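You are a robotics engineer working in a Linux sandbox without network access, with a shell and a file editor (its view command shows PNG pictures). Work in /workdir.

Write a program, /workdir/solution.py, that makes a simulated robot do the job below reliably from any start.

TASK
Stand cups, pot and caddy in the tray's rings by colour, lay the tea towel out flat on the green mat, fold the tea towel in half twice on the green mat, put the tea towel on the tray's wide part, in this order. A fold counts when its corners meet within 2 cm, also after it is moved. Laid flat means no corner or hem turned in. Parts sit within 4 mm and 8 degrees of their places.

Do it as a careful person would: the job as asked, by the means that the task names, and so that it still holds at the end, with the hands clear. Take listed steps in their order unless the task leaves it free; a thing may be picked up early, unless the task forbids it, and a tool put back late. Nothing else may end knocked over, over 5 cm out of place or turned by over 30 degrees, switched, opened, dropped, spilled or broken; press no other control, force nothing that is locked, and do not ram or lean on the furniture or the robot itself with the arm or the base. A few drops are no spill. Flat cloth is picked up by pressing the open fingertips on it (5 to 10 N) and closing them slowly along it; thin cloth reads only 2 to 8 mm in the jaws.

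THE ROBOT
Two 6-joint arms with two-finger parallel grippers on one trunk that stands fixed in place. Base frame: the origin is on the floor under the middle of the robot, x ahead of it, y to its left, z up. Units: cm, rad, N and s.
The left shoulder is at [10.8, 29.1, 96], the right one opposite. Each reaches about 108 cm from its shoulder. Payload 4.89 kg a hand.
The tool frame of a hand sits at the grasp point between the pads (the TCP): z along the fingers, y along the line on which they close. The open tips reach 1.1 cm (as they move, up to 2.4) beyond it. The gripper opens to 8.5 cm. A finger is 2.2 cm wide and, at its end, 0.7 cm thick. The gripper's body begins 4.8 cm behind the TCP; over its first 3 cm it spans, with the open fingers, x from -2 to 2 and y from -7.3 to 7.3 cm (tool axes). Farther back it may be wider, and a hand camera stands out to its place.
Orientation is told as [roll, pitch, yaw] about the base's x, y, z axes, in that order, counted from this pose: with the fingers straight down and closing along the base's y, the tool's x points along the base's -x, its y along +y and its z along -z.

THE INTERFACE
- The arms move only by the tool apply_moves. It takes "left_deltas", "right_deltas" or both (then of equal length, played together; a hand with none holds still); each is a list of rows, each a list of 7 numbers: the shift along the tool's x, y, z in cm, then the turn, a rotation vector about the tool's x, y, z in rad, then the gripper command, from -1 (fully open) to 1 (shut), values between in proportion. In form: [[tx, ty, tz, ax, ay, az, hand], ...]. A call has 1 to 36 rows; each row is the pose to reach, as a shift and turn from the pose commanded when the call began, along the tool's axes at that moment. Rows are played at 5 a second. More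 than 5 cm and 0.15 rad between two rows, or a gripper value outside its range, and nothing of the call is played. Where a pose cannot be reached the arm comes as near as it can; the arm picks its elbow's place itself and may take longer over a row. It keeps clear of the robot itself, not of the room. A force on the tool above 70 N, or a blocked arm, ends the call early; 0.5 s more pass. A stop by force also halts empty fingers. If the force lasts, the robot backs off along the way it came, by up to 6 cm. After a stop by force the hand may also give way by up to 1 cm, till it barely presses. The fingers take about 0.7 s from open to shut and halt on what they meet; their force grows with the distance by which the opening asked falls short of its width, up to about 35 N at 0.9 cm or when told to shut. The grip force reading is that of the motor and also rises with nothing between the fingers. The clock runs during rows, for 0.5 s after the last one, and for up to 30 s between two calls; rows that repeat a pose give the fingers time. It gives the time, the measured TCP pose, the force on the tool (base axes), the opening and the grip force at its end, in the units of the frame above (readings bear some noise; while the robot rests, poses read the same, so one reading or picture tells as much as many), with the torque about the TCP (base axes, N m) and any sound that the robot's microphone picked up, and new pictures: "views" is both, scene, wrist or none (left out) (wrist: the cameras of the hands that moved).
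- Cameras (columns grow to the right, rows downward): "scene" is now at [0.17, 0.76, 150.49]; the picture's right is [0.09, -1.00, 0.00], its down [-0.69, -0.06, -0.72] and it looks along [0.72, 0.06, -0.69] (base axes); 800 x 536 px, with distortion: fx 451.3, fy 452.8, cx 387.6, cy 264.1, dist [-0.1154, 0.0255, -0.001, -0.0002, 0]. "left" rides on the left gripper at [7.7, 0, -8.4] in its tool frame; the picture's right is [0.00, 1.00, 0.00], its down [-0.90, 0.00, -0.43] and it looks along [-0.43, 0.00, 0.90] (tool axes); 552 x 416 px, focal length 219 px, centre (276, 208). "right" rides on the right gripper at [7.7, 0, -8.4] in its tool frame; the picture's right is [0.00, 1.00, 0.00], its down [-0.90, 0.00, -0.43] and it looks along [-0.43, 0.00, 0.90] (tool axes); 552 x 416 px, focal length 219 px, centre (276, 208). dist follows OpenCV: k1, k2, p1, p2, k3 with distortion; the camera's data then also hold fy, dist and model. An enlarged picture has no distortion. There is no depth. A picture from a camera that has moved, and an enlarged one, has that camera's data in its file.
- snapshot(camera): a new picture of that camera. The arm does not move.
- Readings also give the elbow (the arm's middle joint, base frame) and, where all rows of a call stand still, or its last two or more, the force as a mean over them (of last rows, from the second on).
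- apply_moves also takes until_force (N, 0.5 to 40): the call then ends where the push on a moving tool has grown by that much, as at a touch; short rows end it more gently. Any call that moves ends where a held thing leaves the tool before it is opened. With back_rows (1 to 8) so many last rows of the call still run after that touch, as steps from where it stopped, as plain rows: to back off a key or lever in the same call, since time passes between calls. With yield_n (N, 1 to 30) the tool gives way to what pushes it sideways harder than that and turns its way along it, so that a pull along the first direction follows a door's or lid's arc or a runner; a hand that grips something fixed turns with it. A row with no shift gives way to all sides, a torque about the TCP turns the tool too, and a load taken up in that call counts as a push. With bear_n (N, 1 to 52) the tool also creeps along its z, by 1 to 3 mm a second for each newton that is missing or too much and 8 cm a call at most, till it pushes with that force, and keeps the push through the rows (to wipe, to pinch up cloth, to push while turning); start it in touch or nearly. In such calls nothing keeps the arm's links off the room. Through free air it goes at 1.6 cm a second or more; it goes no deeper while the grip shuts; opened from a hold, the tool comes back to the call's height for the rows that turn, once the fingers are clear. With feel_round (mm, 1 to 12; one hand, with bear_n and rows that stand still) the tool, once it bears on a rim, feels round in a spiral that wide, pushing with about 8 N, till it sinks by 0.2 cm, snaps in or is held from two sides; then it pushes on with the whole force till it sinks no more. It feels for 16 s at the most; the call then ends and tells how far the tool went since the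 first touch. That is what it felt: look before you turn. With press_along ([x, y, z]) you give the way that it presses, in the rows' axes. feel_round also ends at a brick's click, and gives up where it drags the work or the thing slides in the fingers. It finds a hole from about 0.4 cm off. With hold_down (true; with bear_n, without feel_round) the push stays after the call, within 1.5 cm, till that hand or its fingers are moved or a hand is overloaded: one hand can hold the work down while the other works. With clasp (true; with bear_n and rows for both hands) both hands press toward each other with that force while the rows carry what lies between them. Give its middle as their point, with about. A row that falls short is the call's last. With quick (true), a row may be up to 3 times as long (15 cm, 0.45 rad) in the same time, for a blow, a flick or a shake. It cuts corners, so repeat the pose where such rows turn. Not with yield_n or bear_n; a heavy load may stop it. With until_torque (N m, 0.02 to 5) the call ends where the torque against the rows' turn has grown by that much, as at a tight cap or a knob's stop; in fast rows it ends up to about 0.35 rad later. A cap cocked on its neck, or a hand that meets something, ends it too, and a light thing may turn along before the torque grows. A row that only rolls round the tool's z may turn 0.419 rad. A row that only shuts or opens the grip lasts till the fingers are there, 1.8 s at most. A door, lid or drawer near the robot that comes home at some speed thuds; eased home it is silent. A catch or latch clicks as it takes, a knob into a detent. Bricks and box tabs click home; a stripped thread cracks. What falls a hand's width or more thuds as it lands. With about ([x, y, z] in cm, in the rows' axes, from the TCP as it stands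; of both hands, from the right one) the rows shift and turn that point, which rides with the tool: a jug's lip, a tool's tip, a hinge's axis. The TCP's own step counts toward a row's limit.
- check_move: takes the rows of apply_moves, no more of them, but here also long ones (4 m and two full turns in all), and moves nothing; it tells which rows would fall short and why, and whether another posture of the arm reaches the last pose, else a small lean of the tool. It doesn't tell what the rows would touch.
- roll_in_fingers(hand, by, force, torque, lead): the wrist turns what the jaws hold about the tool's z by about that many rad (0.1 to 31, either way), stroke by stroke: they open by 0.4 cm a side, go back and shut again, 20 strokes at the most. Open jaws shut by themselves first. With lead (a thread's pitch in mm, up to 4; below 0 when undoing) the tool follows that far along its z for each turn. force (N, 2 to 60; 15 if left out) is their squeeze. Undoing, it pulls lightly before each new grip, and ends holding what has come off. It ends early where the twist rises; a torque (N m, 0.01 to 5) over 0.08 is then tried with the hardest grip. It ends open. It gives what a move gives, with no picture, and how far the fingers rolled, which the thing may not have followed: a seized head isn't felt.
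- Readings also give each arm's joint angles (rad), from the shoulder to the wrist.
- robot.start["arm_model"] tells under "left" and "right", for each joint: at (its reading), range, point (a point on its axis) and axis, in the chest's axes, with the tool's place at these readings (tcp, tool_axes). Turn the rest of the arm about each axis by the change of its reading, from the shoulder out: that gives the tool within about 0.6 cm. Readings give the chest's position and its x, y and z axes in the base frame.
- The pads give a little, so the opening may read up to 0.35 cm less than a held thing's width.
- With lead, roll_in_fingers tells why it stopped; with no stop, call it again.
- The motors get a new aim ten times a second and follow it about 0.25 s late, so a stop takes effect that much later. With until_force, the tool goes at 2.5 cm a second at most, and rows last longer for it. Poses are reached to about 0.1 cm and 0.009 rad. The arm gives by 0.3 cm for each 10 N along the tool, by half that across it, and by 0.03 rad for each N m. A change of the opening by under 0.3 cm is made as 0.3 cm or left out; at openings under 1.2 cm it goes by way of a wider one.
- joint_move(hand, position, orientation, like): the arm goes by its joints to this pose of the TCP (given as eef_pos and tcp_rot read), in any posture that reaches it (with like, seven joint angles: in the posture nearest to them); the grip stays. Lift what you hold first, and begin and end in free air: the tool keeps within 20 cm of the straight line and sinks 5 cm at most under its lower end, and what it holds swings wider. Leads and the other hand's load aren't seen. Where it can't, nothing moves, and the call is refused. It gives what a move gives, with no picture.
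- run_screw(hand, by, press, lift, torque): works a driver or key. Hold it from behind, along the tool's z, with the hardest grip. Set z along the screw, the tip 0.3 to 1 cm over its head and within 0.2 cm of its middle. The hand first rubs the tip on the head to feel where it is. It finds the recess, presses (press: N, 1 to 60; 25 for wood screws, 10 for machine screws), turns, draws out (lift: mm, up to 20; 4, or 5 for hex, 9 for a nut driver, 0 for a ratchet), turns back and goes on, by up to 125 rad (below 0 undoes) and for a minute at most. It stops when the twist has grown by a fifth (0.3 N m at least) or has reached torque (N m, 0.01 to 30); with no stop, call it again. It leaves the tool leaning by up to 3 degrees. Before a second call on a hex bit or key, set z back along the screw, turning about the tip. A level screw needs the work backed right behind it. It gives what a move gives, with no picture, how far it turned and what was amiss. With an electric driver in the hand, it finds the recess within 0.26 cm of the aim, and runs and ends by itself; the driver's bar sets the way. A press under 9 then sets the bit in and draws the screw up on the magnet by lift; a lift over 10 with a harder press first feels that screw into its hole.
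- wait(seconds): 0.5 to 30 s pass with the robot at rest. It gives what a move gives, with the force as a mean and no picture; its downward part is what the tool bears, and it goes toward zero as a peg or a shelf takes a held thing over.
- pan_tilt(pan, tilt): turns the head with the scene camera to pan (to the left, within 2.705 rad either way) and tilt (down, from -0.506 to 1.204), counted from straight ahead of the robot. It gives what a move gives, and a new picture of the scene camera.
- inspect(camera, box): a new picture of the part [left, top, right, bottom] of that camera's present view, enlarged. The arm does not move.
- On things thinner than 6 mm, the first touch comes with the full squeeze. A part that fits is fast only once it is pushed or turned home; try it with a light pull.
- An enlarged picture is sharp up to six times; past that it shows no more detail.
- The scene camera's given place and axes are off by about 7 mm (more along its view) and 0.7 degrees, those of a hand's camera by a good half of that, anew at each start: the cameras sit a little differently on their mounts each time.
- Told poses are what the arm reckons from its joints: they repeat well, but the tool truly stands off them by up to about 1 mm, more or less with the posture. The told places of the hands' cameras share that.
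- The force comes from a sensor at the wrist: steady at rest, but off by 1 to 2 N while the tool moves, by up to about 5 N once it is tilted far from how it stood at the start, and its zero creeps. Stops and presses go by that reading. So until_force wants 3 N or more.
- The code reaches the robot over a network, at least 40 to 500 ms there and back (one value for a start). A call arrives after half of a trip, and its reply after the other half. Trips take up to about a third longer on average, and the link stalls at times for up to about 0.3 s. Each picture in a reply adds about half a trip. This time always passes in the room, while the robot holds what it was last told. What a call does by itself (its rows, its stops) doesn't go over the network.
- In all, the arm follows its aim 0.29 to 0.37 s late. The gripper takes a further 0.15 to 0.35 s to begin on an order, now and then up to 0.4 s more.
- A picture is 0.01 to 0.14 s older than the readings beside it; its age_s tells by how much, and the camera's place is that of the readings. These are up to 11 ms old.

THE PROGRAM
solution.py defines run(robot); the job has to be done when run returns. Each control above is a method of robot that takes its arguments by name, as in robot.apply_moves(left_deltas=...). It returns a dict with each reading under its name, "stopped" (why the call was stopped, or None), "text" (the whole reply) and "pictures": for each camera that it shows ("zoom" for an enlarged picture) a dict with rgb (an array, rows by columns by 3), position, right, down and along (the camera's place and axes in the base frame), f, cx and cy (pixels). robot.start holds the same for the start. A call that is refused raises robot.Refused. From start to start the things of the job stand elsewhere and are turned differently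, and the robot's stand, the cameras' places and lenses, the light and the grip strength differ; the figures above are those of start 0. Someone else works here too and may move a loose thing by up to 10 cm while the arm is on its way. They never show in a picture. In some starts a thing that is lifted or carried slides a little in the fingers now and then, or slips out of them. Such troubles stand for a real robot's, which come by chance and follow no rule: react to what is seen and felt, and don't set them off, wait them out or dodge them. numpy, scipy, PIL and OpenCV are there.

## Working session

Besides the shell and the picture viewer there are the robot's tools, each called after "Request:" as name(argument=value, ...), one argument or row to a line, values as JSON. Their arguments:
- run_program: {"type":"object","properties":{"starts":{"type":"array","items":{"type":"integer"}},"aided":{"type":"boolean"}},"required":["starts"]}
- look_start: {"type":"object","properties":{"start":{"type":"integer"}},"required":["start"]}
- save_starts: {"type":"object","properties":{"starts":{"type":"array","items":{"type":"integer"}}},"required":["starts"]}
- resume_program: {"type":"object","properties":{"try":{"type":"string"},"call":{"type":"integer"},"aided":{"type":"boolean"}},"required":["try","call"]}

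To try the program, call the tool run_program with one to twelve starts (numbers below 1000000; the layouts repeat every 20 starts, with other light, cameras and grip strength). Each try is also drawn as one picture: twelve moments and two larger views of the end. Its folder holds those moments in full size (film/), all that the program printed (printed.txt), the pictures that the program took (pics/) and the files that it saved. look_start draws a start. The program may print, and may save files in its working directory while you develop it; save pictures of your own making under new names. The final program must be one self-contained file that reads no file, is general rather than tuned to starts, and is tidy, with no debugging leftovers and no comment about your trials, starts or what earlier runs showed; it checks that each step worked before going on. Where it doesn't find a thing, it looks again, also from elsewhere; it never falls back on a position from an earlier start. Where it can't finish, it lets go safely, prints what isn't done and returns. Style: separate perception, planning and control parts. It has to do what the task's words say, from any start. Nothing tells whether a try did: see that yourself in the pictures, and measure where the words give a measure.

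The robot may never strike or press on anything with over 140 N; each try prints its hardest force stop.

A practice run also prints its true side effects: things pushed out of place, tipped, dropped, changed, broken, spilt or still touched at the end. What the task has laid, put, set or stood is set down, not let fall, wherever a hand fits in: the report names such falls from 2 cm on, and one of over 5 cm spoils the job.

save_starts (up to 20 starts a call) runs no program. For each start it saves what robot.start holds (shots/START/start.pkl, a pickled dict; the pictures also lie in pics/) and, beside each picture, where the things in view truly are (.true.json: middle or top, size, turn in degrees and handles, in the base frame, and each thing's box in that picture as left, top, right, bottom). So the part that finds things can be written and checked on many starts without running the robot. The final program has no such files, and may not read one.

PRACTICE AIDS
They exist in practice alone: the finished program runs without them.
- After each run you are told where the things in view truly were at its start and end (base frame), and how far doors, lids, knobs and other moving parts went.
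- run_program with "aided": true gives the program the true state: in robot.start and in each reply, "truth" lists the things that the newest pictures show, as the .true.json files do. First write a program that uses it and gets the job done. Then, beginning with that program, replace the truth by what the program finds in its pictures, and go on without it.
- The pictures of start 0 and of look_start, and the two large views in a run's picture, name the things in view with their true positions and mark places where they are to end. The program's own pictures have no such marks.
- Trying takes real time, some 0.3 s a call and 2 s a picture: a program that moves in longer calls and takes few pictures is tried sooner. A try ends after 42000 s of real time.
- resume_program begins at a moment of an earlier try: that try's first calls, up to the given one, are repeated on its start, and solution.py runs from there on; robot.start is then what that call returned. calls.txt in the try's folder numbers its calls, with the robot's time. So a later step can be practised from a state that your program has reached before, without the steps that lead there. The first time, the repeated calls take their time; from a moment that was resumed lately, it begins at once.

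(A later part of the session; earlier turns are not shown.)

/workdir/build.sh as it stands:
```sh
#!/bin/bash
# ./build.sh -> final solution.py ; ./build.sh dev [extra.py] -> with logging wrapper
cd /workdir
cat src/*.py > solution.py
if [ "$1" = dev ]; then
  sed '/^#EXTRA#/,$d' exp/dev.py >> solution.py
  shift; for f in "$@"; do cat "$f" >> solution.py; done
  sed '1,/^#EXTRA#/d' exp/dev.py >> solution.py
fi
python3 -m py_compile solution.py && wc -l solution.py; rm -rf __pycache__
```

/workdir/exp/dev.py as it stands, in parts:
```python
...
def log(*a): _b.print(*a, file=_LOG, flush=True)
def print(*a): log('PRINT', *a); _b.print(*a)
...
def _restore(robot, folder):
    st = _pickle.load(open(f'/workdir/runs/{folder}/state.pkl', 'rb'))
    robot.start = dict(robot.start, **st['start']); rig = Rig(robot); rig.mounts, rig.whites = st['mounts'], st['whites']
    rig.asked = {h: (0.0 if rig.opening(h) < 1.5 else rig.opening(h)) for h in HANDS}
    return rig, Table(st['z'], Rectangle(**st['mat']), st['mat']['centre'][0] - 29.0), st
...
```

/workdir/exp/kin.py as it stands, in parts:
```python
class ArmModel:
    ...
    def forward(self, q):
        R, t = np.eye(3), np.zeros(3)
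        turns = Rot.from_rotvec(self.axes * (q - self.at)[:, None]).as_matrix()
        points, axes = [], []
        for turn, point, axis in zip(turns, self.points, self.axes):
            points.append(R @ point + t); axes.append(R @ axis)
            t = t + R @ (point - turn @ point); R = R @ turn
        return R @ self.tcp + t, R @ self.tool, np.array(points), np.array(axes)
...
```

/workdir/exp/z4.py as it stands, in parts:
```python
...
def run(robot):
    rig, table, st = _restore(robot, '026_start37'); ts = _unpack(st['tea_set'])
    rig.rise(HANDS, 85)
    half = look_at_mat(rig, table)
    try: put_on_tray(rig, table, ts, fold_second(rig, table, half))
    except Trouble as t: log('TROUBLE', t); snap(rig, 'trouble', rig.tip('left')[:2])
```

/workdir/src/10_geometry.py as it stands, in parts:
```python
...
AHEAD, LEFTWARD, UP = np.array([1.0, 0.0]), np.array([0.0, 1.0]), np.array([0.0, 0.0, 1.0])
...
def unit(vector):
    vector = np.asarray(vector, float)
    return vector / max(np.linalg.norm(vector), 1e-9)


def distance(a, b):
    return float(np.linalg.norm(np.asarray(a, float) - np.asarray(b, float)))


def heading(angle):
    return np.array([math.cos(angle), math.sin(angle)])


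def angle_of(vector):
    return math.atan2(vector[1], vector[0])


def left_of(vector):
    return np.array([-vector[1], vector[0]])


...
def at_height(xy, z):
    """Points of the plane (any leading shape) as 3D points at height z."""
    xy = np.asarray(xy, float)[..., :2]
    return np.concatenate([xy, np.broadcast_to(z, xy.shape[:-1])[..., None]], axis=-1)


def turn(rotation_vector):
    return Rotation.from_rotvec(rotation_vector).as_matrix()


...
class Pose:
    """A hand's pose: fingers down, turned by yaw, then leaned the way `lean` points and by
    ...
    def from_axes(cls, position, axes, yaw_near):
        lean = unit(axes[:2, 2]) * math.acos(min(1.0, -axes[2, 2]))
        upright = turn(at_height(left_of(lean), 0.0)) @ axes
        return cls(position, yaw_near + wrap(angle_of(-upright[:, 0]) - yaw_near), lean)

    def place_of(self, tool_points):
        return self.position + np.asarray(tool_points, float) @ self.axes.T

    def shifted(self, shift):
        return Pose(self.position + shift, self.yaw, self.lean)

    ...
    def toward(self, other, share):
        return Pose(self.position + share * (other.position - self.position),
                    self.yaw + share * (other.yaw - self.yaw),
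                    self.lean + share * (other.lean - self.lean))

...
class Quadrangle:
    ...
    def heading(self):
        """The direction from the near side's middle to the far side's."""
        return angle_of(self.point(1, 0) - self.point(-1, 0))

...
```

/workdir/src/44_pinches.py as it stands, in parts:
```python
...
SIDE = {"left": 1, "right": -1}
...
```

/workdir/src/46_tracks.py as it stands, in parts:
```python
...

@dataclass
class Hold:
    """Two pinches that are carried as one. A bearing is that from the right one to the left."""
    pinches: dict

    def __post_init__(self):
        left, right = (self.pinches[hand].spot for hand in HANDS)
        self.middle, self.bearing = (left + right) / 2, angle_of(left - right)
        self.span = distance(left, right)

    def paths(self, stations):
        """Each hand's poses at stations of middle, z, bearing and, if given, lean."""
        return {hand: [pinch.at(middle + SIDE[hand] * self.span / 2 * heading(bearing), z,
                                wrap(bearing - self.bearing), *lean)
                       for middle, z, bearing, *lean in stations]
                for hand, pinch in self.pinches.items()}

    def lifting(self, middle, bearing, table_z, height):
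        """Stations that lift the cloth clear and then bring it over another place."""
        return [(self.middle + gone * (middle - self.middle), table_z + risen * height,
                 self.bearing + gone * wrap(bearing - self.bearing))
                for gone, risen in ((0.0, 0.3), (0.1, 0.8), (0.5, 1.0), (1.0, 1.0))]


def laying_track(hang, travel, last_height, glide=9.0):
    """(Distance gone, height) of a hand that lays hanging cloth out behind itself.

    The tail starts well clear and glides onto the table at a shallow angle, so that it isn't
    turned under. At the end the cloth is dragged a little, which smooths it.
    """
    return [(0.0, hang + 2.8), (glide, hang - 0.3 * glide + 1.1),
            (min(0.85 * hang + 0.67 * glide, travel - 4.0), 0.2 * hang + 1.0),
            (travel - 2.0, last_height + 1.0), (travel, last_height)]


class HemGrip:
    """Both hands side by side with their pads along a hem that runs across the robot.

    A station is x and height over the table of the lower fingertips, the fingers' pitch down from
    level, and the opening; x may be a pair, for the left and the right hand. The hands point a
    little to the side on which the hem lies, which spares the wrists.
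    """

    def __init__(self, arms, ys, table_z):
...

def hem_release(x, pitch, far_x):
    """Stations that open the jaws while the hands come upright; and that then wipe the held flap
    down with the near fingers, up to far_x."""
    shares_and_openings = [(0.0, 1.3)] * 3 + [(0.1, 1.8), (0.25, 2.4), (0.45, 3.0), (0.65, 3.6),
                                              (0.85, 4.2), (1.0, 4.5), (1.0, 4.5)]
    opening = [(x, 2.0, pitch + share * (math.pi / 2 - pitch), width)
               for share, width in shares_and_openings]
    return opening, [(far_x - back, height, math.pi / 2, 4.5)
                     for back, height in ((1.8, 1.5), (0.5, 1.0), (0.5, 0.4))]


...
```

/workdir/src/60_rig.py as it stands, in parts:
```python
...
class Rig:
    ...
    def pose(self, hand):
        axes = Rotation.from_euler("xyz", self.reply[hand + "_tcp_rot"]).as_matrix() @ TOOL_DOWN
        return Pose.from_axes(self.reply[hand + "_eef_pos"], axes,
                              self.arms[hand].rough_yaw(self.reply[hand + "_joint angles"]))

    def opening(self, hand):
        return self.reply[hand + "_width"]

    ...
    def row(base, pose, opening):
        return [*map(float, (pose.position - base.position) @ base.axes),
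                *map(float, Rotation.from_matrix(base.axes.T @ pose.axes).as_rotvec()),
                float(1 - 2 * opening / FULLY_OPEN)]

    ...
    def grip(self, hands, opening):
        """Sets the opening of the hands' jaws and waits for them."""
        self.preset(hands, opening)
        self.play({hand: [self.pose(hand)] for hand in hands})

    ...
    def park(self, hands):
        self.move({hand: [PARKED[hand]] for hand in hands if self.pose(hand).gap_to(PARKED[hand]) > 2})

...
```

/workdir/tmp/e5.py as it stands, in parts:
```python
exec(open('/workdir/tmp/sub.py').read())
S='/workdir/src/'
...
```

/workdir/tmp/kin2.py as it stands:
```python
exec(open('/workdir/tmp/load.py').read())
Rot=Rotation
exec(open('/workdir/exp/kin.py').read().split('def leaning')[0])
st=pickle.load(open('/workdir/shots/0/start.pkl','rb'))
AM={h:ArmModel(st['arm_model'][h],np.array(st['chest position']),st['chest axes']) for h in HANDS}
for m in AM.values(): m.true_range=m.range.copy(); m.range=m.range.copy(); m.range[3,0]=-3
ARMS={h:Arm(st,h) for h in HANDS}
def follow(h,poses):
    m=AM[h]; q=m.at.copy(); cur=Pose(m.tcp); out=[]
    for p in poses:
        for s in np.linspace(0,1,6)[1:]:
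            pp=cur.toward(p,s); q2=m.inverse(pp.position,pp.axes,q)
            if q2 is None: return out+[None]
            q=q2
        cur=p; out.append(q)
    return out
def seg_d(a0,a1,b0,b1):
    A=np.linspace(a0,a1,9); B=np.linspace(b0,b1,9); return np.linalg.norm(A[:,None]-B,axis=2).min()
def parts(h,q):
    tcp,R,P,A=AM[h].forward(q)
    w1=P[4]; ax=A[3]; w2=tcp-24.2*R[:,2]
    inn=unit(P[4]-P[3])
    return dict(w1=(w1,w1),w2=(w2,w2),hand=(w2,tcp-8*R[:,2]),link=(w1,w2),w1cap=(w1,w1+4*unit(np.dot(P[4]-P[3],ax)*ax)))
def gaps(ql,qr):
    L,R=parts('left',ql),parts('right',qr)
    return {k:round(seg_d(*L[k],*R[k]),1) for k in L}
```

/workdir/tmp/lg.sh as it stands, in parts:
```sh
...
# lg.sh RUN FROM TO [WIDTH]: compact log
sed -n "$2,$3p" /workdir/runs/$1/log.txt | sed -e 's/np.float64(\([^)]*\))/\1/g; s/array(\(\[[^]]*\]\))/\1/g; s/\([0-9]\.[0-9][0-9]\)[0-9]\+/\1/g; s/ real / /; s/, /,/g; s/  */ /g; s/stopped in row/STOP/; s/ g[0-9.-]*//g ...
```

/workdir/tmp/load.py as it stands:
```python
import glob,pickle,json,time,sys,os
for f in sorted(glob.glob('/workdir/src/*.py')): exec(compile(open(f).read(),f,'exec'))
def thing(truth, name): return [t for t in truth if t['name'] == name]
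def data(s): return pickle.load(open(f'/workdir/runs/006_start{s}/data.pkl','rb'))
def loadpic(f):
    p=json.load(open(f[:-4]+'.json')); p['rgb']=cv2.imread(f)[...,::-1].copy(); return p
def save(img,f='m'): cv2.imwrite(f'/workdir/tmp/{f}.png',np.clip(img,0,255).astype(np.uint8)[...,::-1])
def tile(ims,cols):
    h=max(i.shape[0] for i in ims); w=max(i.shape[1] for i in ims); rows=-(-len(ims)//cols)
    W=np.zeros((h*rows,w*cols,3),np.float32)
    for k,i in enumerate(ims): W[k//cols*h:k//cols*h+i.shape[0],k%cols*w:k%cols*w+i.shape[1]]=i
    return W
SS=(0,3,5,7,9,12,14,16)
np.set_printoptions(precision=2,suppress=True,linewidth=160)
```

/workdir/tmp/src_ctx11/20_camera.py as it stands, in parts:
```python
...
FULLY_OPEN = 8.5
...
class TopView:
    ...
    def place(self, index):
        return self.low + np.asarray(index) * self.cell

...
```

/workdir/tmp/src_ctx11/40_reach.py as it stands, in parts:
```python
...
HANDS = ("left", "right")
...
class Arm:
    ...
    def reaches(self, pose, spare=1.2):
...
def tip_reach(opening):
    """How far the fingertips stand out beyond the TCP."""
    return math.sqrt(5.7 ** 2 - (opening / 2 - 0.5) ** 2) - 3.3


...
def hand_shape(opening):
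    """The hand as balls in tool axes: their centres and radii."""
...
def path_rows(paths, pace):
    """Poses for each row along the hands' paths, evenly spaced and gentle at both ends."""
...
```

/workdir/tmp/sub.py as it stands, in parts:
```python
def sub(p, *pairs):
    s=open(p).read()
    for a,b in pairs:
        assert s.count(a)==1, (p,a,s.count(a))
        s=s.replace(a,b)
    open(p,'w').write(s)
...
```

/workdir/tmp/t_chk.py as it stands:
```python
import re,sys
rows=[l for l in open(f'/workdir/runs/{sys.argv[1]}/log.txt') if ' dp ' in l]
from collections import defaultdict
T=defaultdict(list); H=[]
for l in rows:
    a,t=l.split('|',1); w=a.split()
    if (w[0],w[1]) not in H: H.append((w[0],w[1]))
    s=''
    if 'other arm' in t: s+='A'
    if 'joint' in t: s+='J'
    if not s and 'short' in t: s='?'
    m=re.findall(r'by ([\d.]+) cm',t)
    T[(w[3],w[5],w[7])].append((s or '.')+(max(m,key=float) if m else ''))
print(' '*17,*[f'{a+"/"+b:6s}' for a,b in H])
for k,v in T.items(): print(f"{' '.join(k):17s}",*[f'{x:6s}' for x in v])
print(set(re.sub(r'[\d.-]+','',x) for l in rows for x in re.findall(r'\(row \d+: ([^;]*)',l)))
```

```bash
cd /workdir; cat > tmp/t_k3.py <<'E'
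exec(open('/workdir/tmp/kin2.py').read())
def P(h,q):
    tcp,R,p,A=AM[h].forward(q)
    inn=unit(np.dot(p[1]-p[0],A[1])*A[1])
    e=p[2]+np.dot(p[1]-p[2],inn)*inn
    return dict(sh=p[1],e=e,ecap=e+5*inn,el=p[2],w1j=p[3],w1=p[4],w2=tcp-24.2*R[:,2])
def show(xe,ym,sts,mid=0,splay=0,full=False):
    g=HemGrip(ARMS,(ym+8.5,ym-8.5),72.03); sw=g.swing; Q={}
    for h in HANDS:
        g.swing=sw+mid-SIDE[h]*splay
        Q[h]=follow(h,[g.pose(h,xe+s[0],*s[1:]) for s in [(-8,5,1.3,8.5),(-6,-2,.8,8.5)]+sts])[2:]
    for s,a,b in zip(sts,Q['left'],Q['right']):
        L,R=P('left',a),P('right',b)
        print(xe,ym,s,'e %.1f ecap %.1f'%(distance(L['e'],R['e']),distance(L['ecap'],R['ecap'])),'q4 %.2f %.2f'%(a[3],b[3]),'w1',L['w1'],R['w1'], *([L['e'],R['e']] if full else []))
sts=[(-1.8,-7.3,.25,8.5),(2.1,-7.4,.25,8.5),(-2,-1.5,.25,8.5),(-2.7,-0.3,.31,3.4),(-3.2,.5,.35,0),(-7.2,3,.75,0)]
show(55,-11.15,sts,full=True); show(55,-13.15,sts); show(60,-1,sts); show(50,-1,sts,full=True)
for p in (0.35,0.45,0.55):
  for sp in (0,0.15): print(p,sp); show(50,-1,[(-1.2,-6.8,p,8.5),(-2,-1,p+.1,8.5),(-3.2,1,p+.2,0)],splay=sp)
E
python3 tmp/t_k3.py
```

```text
55 -11.15 (-1.8, -7.3, 0.25, 8.5) e 16.9 ecap 11.5 q4 4.44 4.67 w1 [28.39  4.62 65.31] [ 27.67 -15.61  65.43] [ 28.27   4.19 104.5 ] [ 36.78 -10.41 103.2 ]
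55 -11.15 (2.1, -7.4, 0.25, 8.5) e 19.1 ecap 12.6 q4 4.39 4.60 w1 [32.25  4.47 65.2 ] [ 31.6  -15.43  65.3 ] [ 30.34   5.45 104.33] [ 38.16 -11.97 103.79]
55 -11.15 (-2, -1.5, 0.25, 8.5) e 18.3 ecap 12.4 q4 4.40 4.63 w1 [28.18  4.65 71.1 ] [ 27.45 -15.63  71.23] [ 26.96   5.19 110.27] [ 35.34 -11.05 109.34]
55 -11.15 (-2.7, -0.3, 0.31, 3.4) e 17.1 ecap 11.6 q4 4.38 4.59 w1 [25.74  5.41 71.82] [ 24.81 -15.84  72.03] [ 25.78   4.83 111.01] [ 34.12 -10.07 109.67]
55 -11.15 (-3.2, 0.5, 0.35, 0) e 16.8 ecap 11.5 q4 4.35 4.56 w1 [24.68  5.76 72.18] [ 23.62 -16.11  72.46] [ 25.23   4.68 111.35] [ 33.68  -9.74 109.8 ]
55 -11.15 (-7.2, 3, 0.75, 0) e 26.3 ecap 18.8 q4 3.82 3.93 w1 [23.63  7.86 85.59] [ 21.93 -17.73  86.58] [ 20.04  10.58 124.53] [ 25.98 -15.   125.47]
55 -13.15 (-1.8, -7.3, 0.25, 8.5) e 18.3 ecap 13.3 q4 4.42 4.69 w1 [28.67  3.54 65.24] [ 27.85 -16.59  65.38]
55 -13.15 (2.1, -7.4, 0.25, 8.5) e 20.2 ecap 14.1 q4 4.37 4.62 w1 [32.53  3.4  65.13] [ 31.79 -16.43  65.25]
55 -13.15 (-2, -1.5, 0.25, 8.5) e 19.5 ecap 14.1 q4 4.38 4.65 w1 [28.47  3.57 71.03] [ 27.64 -16.62  71.17]
55 -13.15 (-2.7, -0.3, 0.31, 3.4) e 18.4 ecap 13.3 q4 4.36 4.62 w1 [26.05  4.37 71.72] [ 24.98 -16.76  71.96]
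55 -13.15 (-3.2, 0.5, 0.35, 0) e 18.1 ecap 13.3 q4 4.33 4.59 w1 [25.    4.71 72.06] [ 23.78 -17.01  72.37]
55 -13.15 (-7.2, 3, 0.75, 0) e 26.6 ecap 19.4 q4 3.81 3.95 w1 [23.96  6.83 85.32] [ 21.98 -18.55  86.44]
60 -1 (-1.8, -7.3, 0.25, 8.5) e 16.9 ecap 8.4 q4 4.47 4.49 w1 [32.44  9.53 65.5 ] [ 32.37 -10.49  65.51]
60 -1 (2.1, -7.4, 0.25, 8.5) e 19.5 ecap 10.8 q4 4.41 4.43 w1 [36.33  9.39 65.38] [ 36.27 -10.35  65.4 ]
60 -1 (-2, -1.5, 0.25, 8.5) e 18.5 ecap 10.0 q4 4.43 4.45 w1 [32.23  9.55 71.29] [ 32.16 -10.51  71.3 ]
60 -1 (-2.7, -0.3, 0.31, 3.4) e 17.4 ecap 9.0 q4 4.41 4.42 w1 [29.66 10.01 72.08] [ 29.58 -10.92  72.1 ]
60 -1 (-3.2, 0.5, 0.35, 0) e 17.0 ecap 8.7 q4 4.38 4.39 w1 [28.55 10.3  72.48] [ 28.45 -11.2   72.5 ]
60 -1 (-7.2, 3, 0.75, 0) e 27.7 ecap 19.3 q4 3.79 3.80 w1 [27.19 12.08 86.4 ] [ 27.04 -12.94  86.49]
50 -1 (-1.8, -7.3, 0.25, 8.5) e 9.0 ecap 1.6 q4 4.61 4.63 w1 [22.47 10.06 65.59] [ 22.38 -11.04  65.61] [ 28.59   4.24 103.86] [ 29.41  -4.71 103.65]
50 -1 (2.1, -7.4, 0.25, 8.5) e 12.2 ecap 4.2 q4 4.56 4.58 w1 [26.35  9.82 65.45] [ 26.28 -10.79  65.46] [ 30.97   5.83 104.16] [ 31.73  -6.36 104.02]
50 -1 (-2, -1.5, 0.25, 8.5) e 10.9 ecap 3.4 q4 4.57 4.59 w1 [22.26 10.1  71.38] [ 22.17 -11.07  71.4 ] [ 27.24   5.23 109.95] [ 28.05  -5.65 109.77]
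50 -1 (-2.7, -0.3, 0.31, 3.4) e 9.6 ecap 2.3 q4 4.53 4.55 w1 [19.73 10.74 72.24] [ 19.62 -11.67  72.27] [ 25.71   4.58 110.48] [ 26.5   -4.94 110.27]
50 -1 (-3.2, 0.5, 0.35, 0) e 9.1 ecap 2.0 q4 4.49 4.51 w1 [18.64 11.13 72.69] [ 18.52 -12.06  72.73] [ 25.06   4.36 110.76] [ 25.86  -4.69 110.52]
50 -1 (-7.2, 3, 0.75, 0) e 23.3 ecap 15.8 q4 3.88 3.89 w1 [17.63 13.26 86.84] [ 17.45 -14.15  86.96] [ 18.98  11.49 125.97] [ 19.53 -11.8  126.03]
0.35 0
50 -1 (-1.2, -6.8, 0.35, 8.5) e 11.4 ecap 3.6 q4 4.48 4.50 w1 [23.34 10.65 68.79] [ 23.23 -11.61  68.82]
50 -1 (-2, -1, 0.44999999999999996, 8.5) e 16.2 ecap 8.3 q4 4.29 4.31 w1 [23.12 11.24 77.27] [ 22.99 -12.19  77.31]
50 -1 (-3.2, 1, 0.55, 0) e 15.2 ecap 7.7 q4 4.21 4.22 w1 [19.46 12.19 79.12] [ 19.3  -13.09  79.19]
0.35 0.15
50 -1 (-1.2, -6.8, 0.35, 8.5) e 15.6 ecap 7.3 q4 4.62 4.64 w1 [23.91 13.8  68.43] [ 23.68 -14.77  68.5 ]
50 -1 (-2, -1, 0.44999999999999996, 8.5) e 19.7 ecap 11.3 q4 4.44 4.46 w1 [23.68 14.28 76.77] [ 23.43 -15.23  76.87]
50 -1 (-3.2, 1, 0.55, 0) e 18.1 ecap 10.0 q4 4.40 4.42 w1 [20.01 15.25 78.38] [ 19.74 -16.15  78.52]
0.45 0
50 -1 (-1.2, -6.8, 0.45, 8.5) e 13.5 ecap 5.6 q4 4.35 4.37 w1 [23.9  11.16 71.44] [ 23.78 -12.11  71.49]
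50 -1 (-2, -1, 0.55, 8.5) e 19.2 ecap 11.2 q4 4.15 4.16 w1 [23.95 11.64 79.84] [ 23.8  -12.58  79.9 ]
50 -1 (-3.2, 1, 0.65, 0) e 18.9 ecap 11.2 q4 4.06 4.07 w1 [20.31 12.52 81.94] [ 20.14 -13.41  82.03]
0.45 0.15
50 -1 (-1.2, -6.8, 0.45, 8.5) e 17.6 ecap 9.1 q4 4.50 4.52 w1 [24.46 14.22 70.96] [ 24.22 -15.18  71.06]
50 -1 (-2, -1, 0.55, 8.5) e 22.5 ecap 14.0 q4 4.30 4.32 w1 [24.48 14.63 79.22] [ 24.22 -15.57  79.35]
50 -1 (-3.2, 1, 0.65, 0) e 21.5 ecap 13.2 q4 4.25 4.27 w1 [20.79 15.56 81.09] [ 20.51 -16.44  81.25]
0.55 0
50 -1 (-1.2, -6.8, 0.55, 8.5) e 15.9 ecap 7.8 q4 4.22 4.24 w1 [24.73 11.56 74.01] [ 24.59 -12.5   74.07]
50 -1 (-2, -1, 0.65, 8.5) e 22.4 ecap 14.2 q4 4.00 4.01 w1 [25.02 11.94 82.29] [ 24.88 -12.86  82.37]
50 -1 (-3.2, 1, 0.75, 0) e 22.8 ecap 14.9 q4 3.90 3.91 w1 [21.41 12.74 84.62] [ 21.24 -13.62  84.72]
0.55 0.15
50 -1 (-1.2, -6.8, 0.55, 8.5) e 19.9 ecap 11.3 q4 4.37 4.39 w1 [25.26 14.57 73.41] [ 25.   -15.51  73.53]
50 -1 (-2, -1, 0.65, 8.5) e 25.5 ecap 16.8 q4 4.15 4.17 w1 [25.5  14.9  81.57] [ 25.25 -15.83  81.72]
50 -1 (-3.2, 1, 0.75, 0) e 25.1 ecap 16.7 q4 4.09 4.11 w1 [21.81 15.78 83.68] [ 21.54 -16.65  83.88]
```

```bash
cd /workdir; cat > tmp/t_k4.py <<'E'
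exec(open('/workdir/tmp/t_k3.py').read().split('def show')[0])
def clear(pose,op,xe):
    c,rad=hand_shape(op); Pp=pose.place_of(c)
    dx=np.maximum(xe-Pp[:,0],0); dz=np.maximum(np.maximum(Pp[:,2]-72.03,69.93-Pp[:,2]),0)
    d=np.hypot(dx,dz)-rad
    return d[:48].min(), d[48:].min()
def show(xe,ym,sts,S=0.22,verbose=False):
    g=HemGrip(ARMS,(ym+8.5,ym-8.5),72.03); Q={}; ps={}
    for h in HANDS:
        g.swing=np.clip(ym/42-SIDE[h]*S,-S,S)
        ps[h]=[g.pose(h,xe+s[0],*s[1:]) for s in sts]
        ps[h]=[a.toward(b,t) for a,b in zip(ps[h],ps[h][1:]) for t in (0.5,1)]
        Q[h]=follow(h,ps[h])
    ops=[a[3]+(b[3]-a[3])*t for a,b in zip(sts,sts[1:]) for t in (.5,1)]
    es=[distance(P('left',a)['e'],P('right',b)['e']) for a,b in zip(Q['left'],Q['right'])]
    cl=np.array([[clear(p,o,xe) for p,o in zip(ps[h],ops)] for h in HANDS])
    print(xe,ym,'e',np.round(es,0).astype(int),'min %.1f'%min(es),'q4',[round(max(q[3] for q in Q[h]),2) for h in HANDS],'clear fingers/body',cl.min(axis=(0,1)))
for p,S in ((0.45,.22),(0.48,.24),(0.5,.26)):
  sts=[(-8,13,1.3,8.5),(-8,5,1.3,8.5),(-6,-2,.9,8.5),(-1.3,-6.6,p+.04,8.5),(1.6,-6.8,p,8.5),(1.6,-6.3,p,8.5),(-.5,-3.4,p+.02,8.5),(-2,-1.4,p+.06,8.5),(-3.2,.8,p+.17,0),(-7.2,3,.85,0)]
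  print(p,S)
  for xe,ym in ((50,-1),(55,-1),(60,-1),(55,-6),(55,0),(55,-11)): show(xe,ym,sts,S)
E
python3 tmp/t_k4.py | sed 's/np.float64//g'
```

```text
0.45 0.22
50 -1 e [49 45 39 31 25 20 21 22 22 22 22 22 22 23 22 22 25 30] min 20.5 q4 [(4.49), (4.52)] clear fingers/body [0.75 1.27]
55 -1 e [48 45 40 34 28 25 25 26 26 26 26 26 26 27 26 26 29 33] min 24.6 q4 [(4.39), (4.42)] clear fingers/body [0.75 1.27]
60 -1 e [47 45 41 36 31 28 28 29 29 29 29 29 29 30 30 29 32 35] min 27.9 q4 [(4.3), (4.32)] clear fingers/body [0.75 1.27]
55 -6 e [47 44 39 33 28 24 24 25 25 25 25 25 26 26 26 26 28 32] min 23.9 q4 [(4.28), (4.46)] clear fingers/body [0.75 1.27]
55 0 e [48 45 40 34 29 25 26 26 26 26 26 26 27 27 27 26 29 33] min 25.0 q4 [(4.42), (4.42)] clear fingers/body [0.75 1.27]
55 -11 e [46 43 38 33 28 25 25 26 26 26 26 26 27 27 27 27 29 32] min 25.1 q4 [(4.17), (4.49)] clear fingers/body [0.75 1.27]
0.48 0.24
50 -1 e [49 46 39 31 26 22 23 23 24 24 23 23 24 24 24 23 26 30] min 21.9 q4 [(4.47), (4.5)] clear fingers/body [0.62 0.91]
55 -1 e [48 45 40 34 29 26 26 27 27 27 27 27 28 28 28 28 30 33] min 25.9 q4 [(4.37), (4.4)] clear fingers/body [0.62 0.91]
60 -1 e [47 45 41 36 32 29 30 30 30 30 30 30 31 31 31 31 33 35] min 29.1 q4 [(4.27), (4.29)] clear fingers/body [0.62 0.91]
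55 -6 e [47 44 39 33 29 25 26 26 26 26 26 26 27 27 27 27 29 32] min 25.1 q4 [(4.26), (4.43)] clear fingers/body [0.62 0.91]
55 0 e [48 45 41 34 30 26 27 27 28 28 28 28 28 28 28 28 30 33] min 26.3 q4 [(4.39), (4.39)] clear fingers/body [0.62 0.91]
55 -11 e [46 43 39 33 29 26 26 27 27 27 27 27 28 28 28 28 30 33] min 26.1 q4 [(4.15), (4.46)] clear fingers/body [0.62 0.91]
0.5 0.26
50 -1 e [49 46 40 32 27 23 24 25 25 25 25 25 25 25 25 25 27 30] min 23.1 q4 [(4.46), (4.49)] clear fingers/body [0.52 0.6 ]
55 -1 e [48 45 41 34 30 27 28 28 28 28 28 28 29 29 29 29 31 33] min 27.0 q4 [(4.36), (4.38)] clear fingers/body [0.52 0.6 ]
60 -1 e [47 45 41 36 33 30 31 31 31 31 31 31 32 32 32 32 34 36] min 30.1 q4 [(4.25), (4.28)] clear fingers/body [0.52 0.6 ]
55 -6 e [47 45 40 34 29 26 27 27 27 27 27 27 28 28 28 28 30 33] min 26.1 q4 [(4.25), (4.42)] clear fingers/body [0.52 0.6 ]
55 0 e [48 46 41 35 31 27 28 29 29 29 29 29 29 29 29 29 31 34] min 27.4 q4 [(4.38), (4.38)] clear fingers/body [0.52 0.6 ]
55 -11 e [46 44 39 34 30 27 27 28 28 28 28 28 29 29 29 29 31 33] min 27.1 q4 [(4.14), (4.45)] clear fingers/body [0.52 0.6 ]
```

```bash
cd /workdir; cat tmp/sub.py; python3 - <<'E'
import re
exec(open('/workdir/tmp/sub.py').read())
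p='/workdir/src/46_tracks.py'; s=open(p).read()
a=s.index('class HemGrip:'); b=s.index('def hem_release')
s=s[:a]+'''@dataclass
class FaceGrip:
    """A hand with its pads along a hem, beyond which the cloth lies in the direction `way`.

    It keeps to a lane that far left of the origin, points by `swing` to the left of the way and
    has its camera on one `side`. A station is the distance along the way and the height over the
    table of the lower fingertip, the fingers' pitch down from level, and the opening.
    """
    table_z: float
    way: np.ndarray
    lane: float
    swing: float
    side: int

    def pose(self, gone, height, pitch, opening):
        azimuth = angle_of(self.way) + self.swing
        level = Pose(np.zeros(3), azimuth - self.side * math.pi / 2, math.pi / 2 * heading(azimuth))
        axes = turn(at_height(pitch * left_of(self.way), 0.0)) @ level.axes
        tip = at_height(gone * self.way + self.lane * left_of(self.way), self.table_z + height)
        return Pose.from_axes(tip - axes @ (0.0, -self.side * opening / 2, tip_reach(opening)),
                              axes, level.yaw)


def grip_paths(grips, stations):
    """Each hand's poses at stations, whose distance may be one for each hand."""
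    return {hand: [grip.pose(np.broadcast_to(gone, len(grips))[index], *rest)
                   for gone, *rest in stations] for index, (hand, grip) in enumerate(grips.items())}


def plan_hem_grips(middle_y, span, table_z):
    """Grips of both hands on a near hem. The hands point a little toward each other, which keeps
    the elbows apart, and to the side on which the hem lies, which spares the wrists."""
    return {hand: FaceGrip(table_z, AHEAD, middle_y + side * span / 2,
                           np.clip(middle_y / 42 - 0.22 * side, -0.22, 0.22), side)
            for hand, side in SIDE.items()}


def steepest_pitch(arms, grips, x, height, most):
    """How far, up to most, the hands can be pitched with their shut fingertips at a place."""
    for pitch in np.arange(most, math.pi / 2, -0.03):
        paths = grip_paths(grips, [(x, height, pitch, 0.0)])
        if all(arms[hand].reaches(paths[hand][0], 0.8) for hand in grips):
            return pitch
    return math.pi / 2


def hem_approach(edge_x, overhang, pitch):
    """Stations that bring the open jaws round the table's edge, the lower fingers passing beneath
    a hem that hangs there; that then lift the hem on those fingers; and that shut on it."""
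    low, out = -overhang, 3.7 - overhang
    around = [(-8.0, 13.0, 1.3), (-8.0, 5.0, 1.3), (-6.5, -2.0, 0.85), (-1.5, low - 1.1, pitch + 0.04)]
    lifting = [(1.7, low - 1.3, pitch), (1.7, low - 0.6, pitch), (-0.4, -3.3, pitch + 0.02),
               (out, -1.5, pitch + 0.05)]
    shutting = [(edge_x + out - 1.2 * share, 2.1 * share - 1.5, pitch + 0.05 + 0.1 * share,
                 FULLY_OPEN * (1 - share)) for share in (*np.linspace(0.1, 1.0, 10), 1.0, 1.0, 1.0)]
    return (*([(edge_x + x, *rest, FULLY_OPEN) for x, *rest in part] for part in (around, lifting)),
            shutting)


'''+s[b:]
open(p,'w').write(s)
E
cat > exp/z5.py <<'E'
import re
def run(robot):
    rig, table, st = _restore(robot, '026_start37')
    def chk(paths):
        d = {h + '_deltas': [rig.row(rig.pose(h), p, 8.5) for p in ps] for h, ps in paths.items()}
        try: return rig.robot.r.check_move(**d)['text']
        except rig.robot.Refused as e: return 'REFUSED ' + str(e)[:200]
    def test(grips, xe, ov, p):
        around, lifting, shutting = hem_approach(xe, ov, p)
        paths = grip_paths(grips, [*around, lifting[0], lifting[-1], shutting[-1], (xe - 7.2, 3.0, 0.85, 0.0) if len(grips) == 2 else (xe - 3.0, 8.0, 0.8, 0.0)])
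        rows = path_rows(paths, 2.2)
        return chk({h: [paths[h][0].shifted((10, 8 * SIDE[h], 12)), paths[h][0], *rows[h]][:36] for h in grips}).replace('\n', ' / ')[:600]
    for xe in (50, 55, 60):
        for ym in (4, 0, -1, -6, -11):
            log('TWO', xe, ym, [test(plan_hem_grips(ym, 17.0, table.z), xe, 5.7, p)[:150] for p in (0.38, 0.42)])
    rig.park(['right'])
    for xe in (50, 55, 60):
      for y in (-6, -1, 4, 9, 14, 19):
        for p in (0.25, 0.33):
            for sw in (0.0, 0.15, 0.3):
                log(xe, y, 'dp', p, 'mid', 0, 'splay', sw, '|', test({'left': FaceGrip(table.z, AHEAD, y, sw, -1)}, xe, 5.2, p))
E
./build.sh dev exp/z5.py
```

```text
def sub(p, *pairs):
    s=open(p).read()
    for a,b in pairs:
        assert s.count(a)==1, (p,a,s.count(a))
        s=s.replace(a,b)
    open(p,'w').write(s)
def cut(p, first, nxt, new=''):
    s=open(p).read(); i=s.index(first); j=s.index(nxt,i) if nxt else len(s)
    open(p,'w').write(s[:i]+new+s[j:])
2672 solution.py
```

Request:
resume_program(
  try="027_start37",
  call=137,
  aided=true,
)

```text
start 37: the program ran to its end; ended at 396 s after 139 calls; force stops 0; side effects: none; picture: runs/035_start37/film.png
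truly, at the start (base frame, cm): tea tray middle [95.8, 24.4, 73.0], turned -92.0 degrees; small tea cup middle [70.5, 5.3, 74.6], turned -90.0 degrees; small tea cup middle [90.5, 3.4, 74.6], turned -65.0 degrees; sugar pot middle [62.7, 5.6, 74.8], turned -92.0 degrees; tea caddy middle [81.2, 3.5, 74.8], turned 44.0 degrees; tea towel middle [63.9, 26.6, 74.1], its own corners [[61.7, 40.2, 72.1], [57.3, 31.6, 72.1], [70.2, 13.3, 72.2], [72.6, 16.9, 72.1]], 24% lying open; green mat top [84.0, -25.2, 72.0], turned -90.0 degrees; tray's wide part top [95.7, 20.7, 72.6], turned -92.0 degrees
truly, at the end (base frame, cm): tea tray middle [95.8, 24.4, 73.0], turned -92.0 degrees; small tea cup middle [92.7, 34.6, 75.2], turned -90.0 degrees; small tea cup middle [85.9, 34.8, 75.2], turned -65.0 degrees; sugar pot middle [99.5, 34.5, 75.4], turned -93.0 degrees; tea caddy middle [106.4, 34.2, 75.4], turned 35.0 degrees; tea towel middle [75.2, -17.6, 72.2], its own corners [[60.7, -28.0, 72.2], [89.6, -28.1, 72.3], [90.2, -27.9, 72.3], [60.4, -27.6, 72.1]], 52% lying open; green mat top [84.0, -25.2, 72.0], turned -90.0 degrees; tray's wide part top [95.7, 20.7, 72.6], turned -92.0 degrees; folded yellow t-shirt middle [68.8, -71.4, 75.1], turned 1.0 degrees; folded yellow t-shirt middle [68.5, -71.6, 73.0], turned -1.0 degrees
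```

```bash
cd /workdir; grep TWO runs/035_start37/log.txt | cut -c1-300; python3 tmp/t_chk.py 035_start37
```

```text
TWO 50 4 ["left hand would fall short: row 21, 22, 23, 24, 25, 26 (row 21: the arm would meet the robot's body; short by 0.4 cm and 0.017 rad; another posture of", "left hand would fall short: row 22, 23, 24, 25, 26 (row 22: the arm would meet the robot's body; short by 2.4 cm and 0.052 rad; another
TWO 50 0 ["left hand would fall short: row 22, 23, 24, 25, 26 (row 22: the arm would meet the robot's body; short by 1.7 cm and 0.035 rad; another posture of the", "left hand would fall short: row 22, 23, 24, 25, 26 (row 22: the arm would meet the robot's body; short by 1.5 cm and 0.035 rad; another
TWO 50 -1 ["left hand would fall short: row 22, 23, 24, 25, 26 (row 22: the arm would meet the robot's body; short by 1.6 cm and 0.035 rad; another posture of the", "left hand would fall short: row 22, 23, 24, 25, 26 (row 22: the arm would meet the robot's body; short by 1.5 cm and 0.035 rad; anothe
TWO 50 -6 ["left hand would fall short: row 22, 23, 24, 25, 26 (row 22: the arm would meet the robot's body; short by 1.3 cm and 0.035 rad; another posture of the", "left hand would fall short: row 22, 23, 24, 25, 26 (row 22: the arm would meet the robot's body; short by 1.2 cm and 0.035 rad; anothe
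TWO 50 -11 ["left hand would fall short: row 22, 23, 24, 25, 26 (row 22: the arm would meet the robot's body; short by 1.2 cm and 0.035 rad; another posture of the", "left hand would fall short: row 22, 23, 24, 25, 26 (row 22: the arm would meet the robot's body; short by 0.9 cm and 0.017 rad; anoth
TWO 55 4 ['every row is in reach', 'every row is in reach']
TWO 55 0 ['every row is in reach', 'every row is in reach']
TWO 55 -1 ['every row is in reach', 'every row is in reach']
TWO 55 -6 ['every row is in reach', 'every row is in reach']
TWO 55 -11 ['every row is in reach', 'every row is in reach']
TWO 60 4 ['every row is in reach', 'every row is in reach']
TWO 60 0 ['every row is in reach', 'every row is in reach']
TWO 60 -1 ['every row is in reach', 'every row is in reach']
TWO 60 -6 ['every row is in reach', 'every row is in reach']
TWO 60 -11 ['every row is in reach', 'every row is in reach']
                  50/-6  50/-1  50/4   50/9   50/14  50/19  55/-6  55/-1  55/4   55/9   55/14  55/19  60/-6  60/-1  60/4   60/9   60/14  60/19 
0.25 0 0.0        ?1.6   ?1.6   ?1.7   ?1.7   ?1.6   ?0.9   .      .      .      .      .      .      .      .      .      .      .      .     
0.25 0 0.15       ?2.2   ?2.1   ?2.1   ?1.0   ?0.6   ?0.8   .      .      .      .      .      .      .      .      .      .      .      .     
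0.25 0 0.3        ?0.7   ?0.7   ?0.5   ?2.1   ?0.9   ?0.4   .      .      .      .      .      .      .      .      .      .      .      .     
0.33 0 0.0        ?2.0   ?2.0   ?2.0   ?2.2   ?2.2   ?2.3   .      .      .      .      .      .      .      .      .      .      .      .     
0.33 0 0.15       ?0.4   ?0.5   ?0.6   ?0.5   ?0.4   ?0.4   .      .      .      .      .      .      .      .      .      .      .      .     
0.33 0 0.3        ?2.3   ?0.5   ?0.6   ?0.6   ?0.6   ?0.4   .      .      .      .      .      .      .      .      .      .      .      .     
{"the arm would meet the robot's body"}
```

```bash
cd /workdir; grep "^50 " runs/035_start37/log.txt | sed 's/left hand would fall short: //; s/the arm would meet the robot.s//' | cut -c1-130; cat > tmp/t_k5.py <<'E'
exec(open('/workdir/tmp/t_k3.py').read().split('def show')[0])
def test(grips,xe,ov,p):
    around, lifting, shutting = hem_approach(xe, ov, p)
    paths = grip_paths(grips, [*around, lifting[0], lifting[-1], shutting[-1], (xe - 7.2, 3.0, 0.85, 0.0) if len(grips) == 2 else (xe - 3.0, 8.0, 0.8, 0.0)])
    rows = [paths['left'][0]]*2+path_rows(paths, 2.2)['left']
    for i,(q,r) in enumerate(zip(follow('left',rows),rows)):
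        if i>=11: L=P('left',q); print(i+1,r.position,L['w1'],L['w2'],L['w1j'])
test(plan_hem_grips(-1,17,72.03),50,5.7,.42)
test({'left':FaceGrip(72.03,AHEAD,4,0.15,-1)},50,5.2,.33)
E
python3 tmp/t_k5.py
```

```text
50 -6 dp 0.25 mid 0 splay 0.0 | row 23, 24, 25, 26, 27, 28 (row 23:  body; short by 1.6 cm and 0.035 rad; another posture of the a
50 -6 dp 0.25 mid 0 splay 0.15 | row 23, 24, 25, 26, 27, 28 (row 23:  body; short by 2.2 cm and 0.052 rad; another posture of the 
50 -6 dp 0.25 mid 0 splay 0.3 | row 22, 23, 24, 25, 26, 27, 28 (row 22:  body; short by 0.7 cm and 0.017 rad; another posture of t
50 -6 dp 0.33 mid 0 splay 0.0 | row 22, 23, 24, 25, 26, 27 (row 22:  body; short by 2.0 cm and 0.052 rad; another posture of the a
50 -6 dp 0.33 mid 0 splay 0.15 | row 21, 22, 23, 24, 25, 26, 27 (row 21:  body; short by 0.4 cm and 0.017 rad; another posture of 
50 -6 dp 0.33 mid 0 splay 0.3 | row 22, 23, 24, 25, 26, 27 (row 22:  body; short by 2.3 cm and 0.052 rad; another posture of the a
50 -1 dp 0.25 mid 0 splay 0.0 | row 23, 24, 25, 26, 27, 28 (row 23:  body; short by 1.6 cm and 0.035 rad; another posture of the a
50 -1 dp 0.25 mid 0 splay 0.15 | row 23, 24, 25, 26, 27, 28 (row 23:  body; short by 2.1 cm and 0.052 rad; another posture of the 
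50 -1 dp 0.25 mid 0 splay 0.3 | row 22, 23, 24, 25, 26, 27, 28 (row 22:  body; short by 0.7 cm and 0.017 rad; another posture of t
50 -1 dp 0.33 mid 0 splay 0.0 | row 22, 23, 24, 25, 26, 27 (row 22:  body; short by 2.0 cm and 0.052 rad; another posture of the a
50 -1 dp 0.33 mid 0 splay 0.15 | row 21, 22, 23, 24, 25, 26, 27 (row 21:  body; short by 0.5 cm and 0.017 rad; another posture of 
50 -1 dp 0.33 mid 0 splay 0.3 | row 21, 22, 23, 24, 25, 26, 27 (row 21:  body; short by 0.5 cm and 0.017 rad; another posture of t
50 4 dp 0.25 mid 0 splay 0.0 | row 23, 24, 25, 26, 27, 28 (row 23:  body; short by 1.7 cm and 0.052 rad; another posture of the ar
50 4 dp 0.25 mid 0 splay 0.15 | row 23, 24, 25, 26, 27, 28 (row 23:  body; short by 2.1 cm and 0.052 rad; another posture of the a
50 4 dp 0.25 mid 0 splay 0.3 | row 22, 23, 24, 25, 26, 27, 28 (row 22:  body; short by 0.5 cm and 0.017 rad; another posture of th
50 4 dp 0.33 mid 0 splay 0.0 | row 22, 23, 24, 25, 26, 27 (row 22:  body; short by 2.0 cm and 0.052 rad; another posture of the ar
50 4 dp 0.33 mid 0 splay 0.15 | row 21, 22, 23, 24, 25, 26, 27 (row 21:  body; short by 0.6 cm and 0.017 rad; another posture of t
50 4 dp 0.33 mid 0 splay 0.3 | row 21, 22, 23, 24, 25, 26, 27 (row 21:  body; short by 0.6 cm and 0.017 rad; another posture of th
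50 9 dp 0.25 mid 0 splay 0.0 | row 23, 24, 25, 26, 27, 28 (row 23:  body; short by 1.7 cm and 0.052 rad; another posture of the ar
50 9 dp 0.25 mid 0 splay 0.15 | row 14, 15, 16, 23, 24, 25, 26, 27, 28 (row 14:  body; short by 1.0 cm and 0.122 rad; another post
50 9 dp 0.25 mid 0 splay 0.3 | row 23, 24, 25, 26, 27, 28 (row 23:  body; short by 2.1 cm and 0.052 rad; another posture of the ar
50 9 dp 0.33 mid 0 splay 0.0 | row 22, 23, 24, 25, 26, 27 (row 22:  body; short by 2.2 cm and 0.052 rad; another posture of the ar
50 9 dp 0.33 mid 0 splay 0.15 | row 21, 22, 23, 24, 25, 26, 27 (row 21:  body; short by 0.5 cm and 0.017 rad; another posture of t
50 9 dp 0.33 mid 0 splay 0.3 | row 21, 22, 23, 24, 25, 26, 27 (row 21:  body; short by 0.6 cm and 0.017 rad; another posture of th
50 14 dp 0.25 mid 0 splay 0.0 | row 23, 24, 25, 26, 27, 28 (row 23:  body; short by 1.6 cm and 0.035 rad; another posture of the a
50 14 dp 0.25 mid 0 splay 0.15 | row 13, 14, 15, 16, 23, 24, 25, 26, 27, 28 (row 13:  body; short by 0.6 cm and 0.07 rad; another 
50 14 dp 0.25 mid 0 splay 0.3 | row 14, 15, 16, 23, 24, 25, 26, 27, 28 (row 14:  body; short by 0.9 cm and 0.122 rad; another post
50 14 dp 0.33 mid 0 splay 0.0 | row 22, 23, 24, 25, 26, 27 (row 22:  body; short by 2.2 cm and 0.052 rad; another posture of the a
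50 14 dp 0.33 mid 0 splay 0.15 | row 21, 22, 23, 24, 25, 26, 27 (row 21:  body; short by 0.4 cm and 0.017 rad; another posture of 
50 14 dp 0.33 mid 0 splay 0.3 | row 21, 22, 23, 24, 25, 26, 27 (row 21:  body; short by 0.6 cm and 0.017 rad; another posture of t
50 19 dp 0.25 mid 0 splay 0.0 | row 13, 14, 15, 16, 17, 18, 19, 20, 21, 22, 23, 24, 25, 26, 27, 28 (row 13:  body; short by 0.9 cm
50 19 dp 0.25 mid 0 splay 0.15 | row 13, 14, 15, 16, 17, 23, 24, 25, 26, 27, 28 (row 13:  body; short by 0.8 cm and 0.105 rad; ano
50 19 dp 0.25 mid 0 splay 0.3 | row 13, 14, 15, 16, 23, 24, 25, 26, 27, 28 (row 13:  body; short by 0.4 cm and 0.052 rad; another 
50 19 dp 0.33 mid 0 splay 0.0 | row 22, 23, 24, 25, 26, 27 (row 22:  body; short by 2.3 cm and 0.052 rad; another posture of the a
50 19 dp 0.33 mid 0 splay 0.15 | row 21, 22, 23, 24, 25, 26, 27 (row 21:  body; short by 0.4 cm and 0.017 rad; another posture of 
50 19 dp 0.33 mid 0 splay 0.3 | row 21, 22, 23, 24, 25, 26, 27 (row 21:  body; short by 0.4 cm and 0.017 rad; another posture of t
12 [46.92  7.72 72.54] [23.82 16.39 81.31] [29.68 13.04 88.68] [30.12 27.42 81.31]
13 [47.79  7.72 71.52] [23.82 16.1  77.95] [29.06 13.05 85.9 ] [30.22 27.08 77.95]
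14 [48.65  7.72 70.49] [24.05 15.74 74.51] [28.61 13.04 82.99] [30.52 26.68 74.51]
15 [49.52  7.72 69.47] [24.5  15.31 71.02] [28.35 13.   79.96] [31.03 26.21 71.02]
16 [51.03  7.72 69.39] [25.95 15.13 70.42] [29.67 13.   79.45] [32.26 26.16 70.41]
17 [52.55  7.72 69.31] [27.4  14.97 69.82] [30.98 13.   78.94] [33.51 26.11 69.81]
18 [51.39  7.72 71.12] [26.28 15.1  72.06] [29.98 13.   81.11] [32.55 26.16 72.06]
19 [50.22  7.72 72.94] [25.18 15.24 74.31] [28.99 13.   83.28] [31.6  26.2  74.31]
20 [49.06  7.72 74.76] [24.09 15.38 76.56] [28.   13.   85.45] [30.67 26.24 76.56]
21 [46.95  7.87 74.32] [22.21 15.85 77.42] [26.46 13.15 86.05] [29.02 26.58 77.41]
22 [44.85  8.02 73.88] [20.41 16.33 78.26] [24.96 13.3  86.63] [27.44 26.92 78.25]
23 [43.65  8.02 74.85] [19.88 16.75 81.52] [25.04 13.33 89.38] [26.89 27.34 81.52]
24 [42.46  8.02 75.81] [19.56 17.08 84.72] [25.28 13.33 92.01] [26.53 27.71 84.72]
25 [41.75  8.02 76.39] [19.47 17.25 86.6 ] [25.5  13.32 93.53] [26.4  27.9  86.59]
26 [41.27  8.02 76.77] [19.44 17.34 87.83] [25.68 13.3  94.51] [26.34 28.01 87.82]
12 [46.81  3.85 72.69] [22.99  6.17 83.32] [28.98  0.2  88.65] [31.95 15.17 83.32]
13 [47.58  3.85 71.81] [22.54  5.77 79.25] [27.97  0.19 85.52] [31.65 14.63 79.25]
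14 [48.35  3.85 70.93] [22.5   5.18 74.93] [27.23  0.2  82.19] [31.71 13.94 74.93]
15 [49.12  3.85 70.05] [22.93  4.36 70.46] [26.8   0.24 78.7 ] [32.2  13.06 70.45]
16 [50.64  3.85 69.96] [24.46  4.01 69.68] [28.16  0.23 78.16] [33.53 12.9  69.68]
17 [52.15  3.85 69.87] [25.99  3.69 68.93] [29.51  0.24 77.62] [34.87 12.77 68.92]
18 [51.15  3.85 71.53] [24.98  3.93 71.12] [28.65  0.24 79.65] [33.98 12.89 71.11]
19 [50.16  3.85 73.18] [23.98  4.17 73.32] [27.79  0.24 81.68] [33.11 13.01 73.32]
20 [49.16  3.85 74.84] [23.    4.42 75.53] [26.94  0.24 83.71] [32.25 13.14 75.53]
21 [47.19  3.75 74.28] [21.14  4.94 76.61] [25.44  0.13 84.25] [30.62 13.41 76.61]
22 [45.21  3.64 73.72] [19.4   5.45 77.72] [23.99  0.03 84.76] [29.1  13.66 77.71]
23 [45.25  3.64 75.72] [19.92  5.79 82.  ] [24.97  0.02 88.42] [29.47 14.16 82.  ]
24 [45.29  3.64 77.72] [20.62  6.03 86.18] [26.09  0.02 92.  ] [30.02 14.58 86.17]
25 [45.32  3.64 79.72] [21.48  6.19 90.23] [27.33  0.02 95.49] [30.7  14.94 90.23]
26 [45.35  3.64 80.92] [22.07  6.26 92.61] [28.13  0.02 97.54] [31.18 15.12 92.61]
27 [45.36  3.64 81.72] [22.49  6.3  94.17] [28.69  0.03 98.88] [31.52 15.24 94.17]
```

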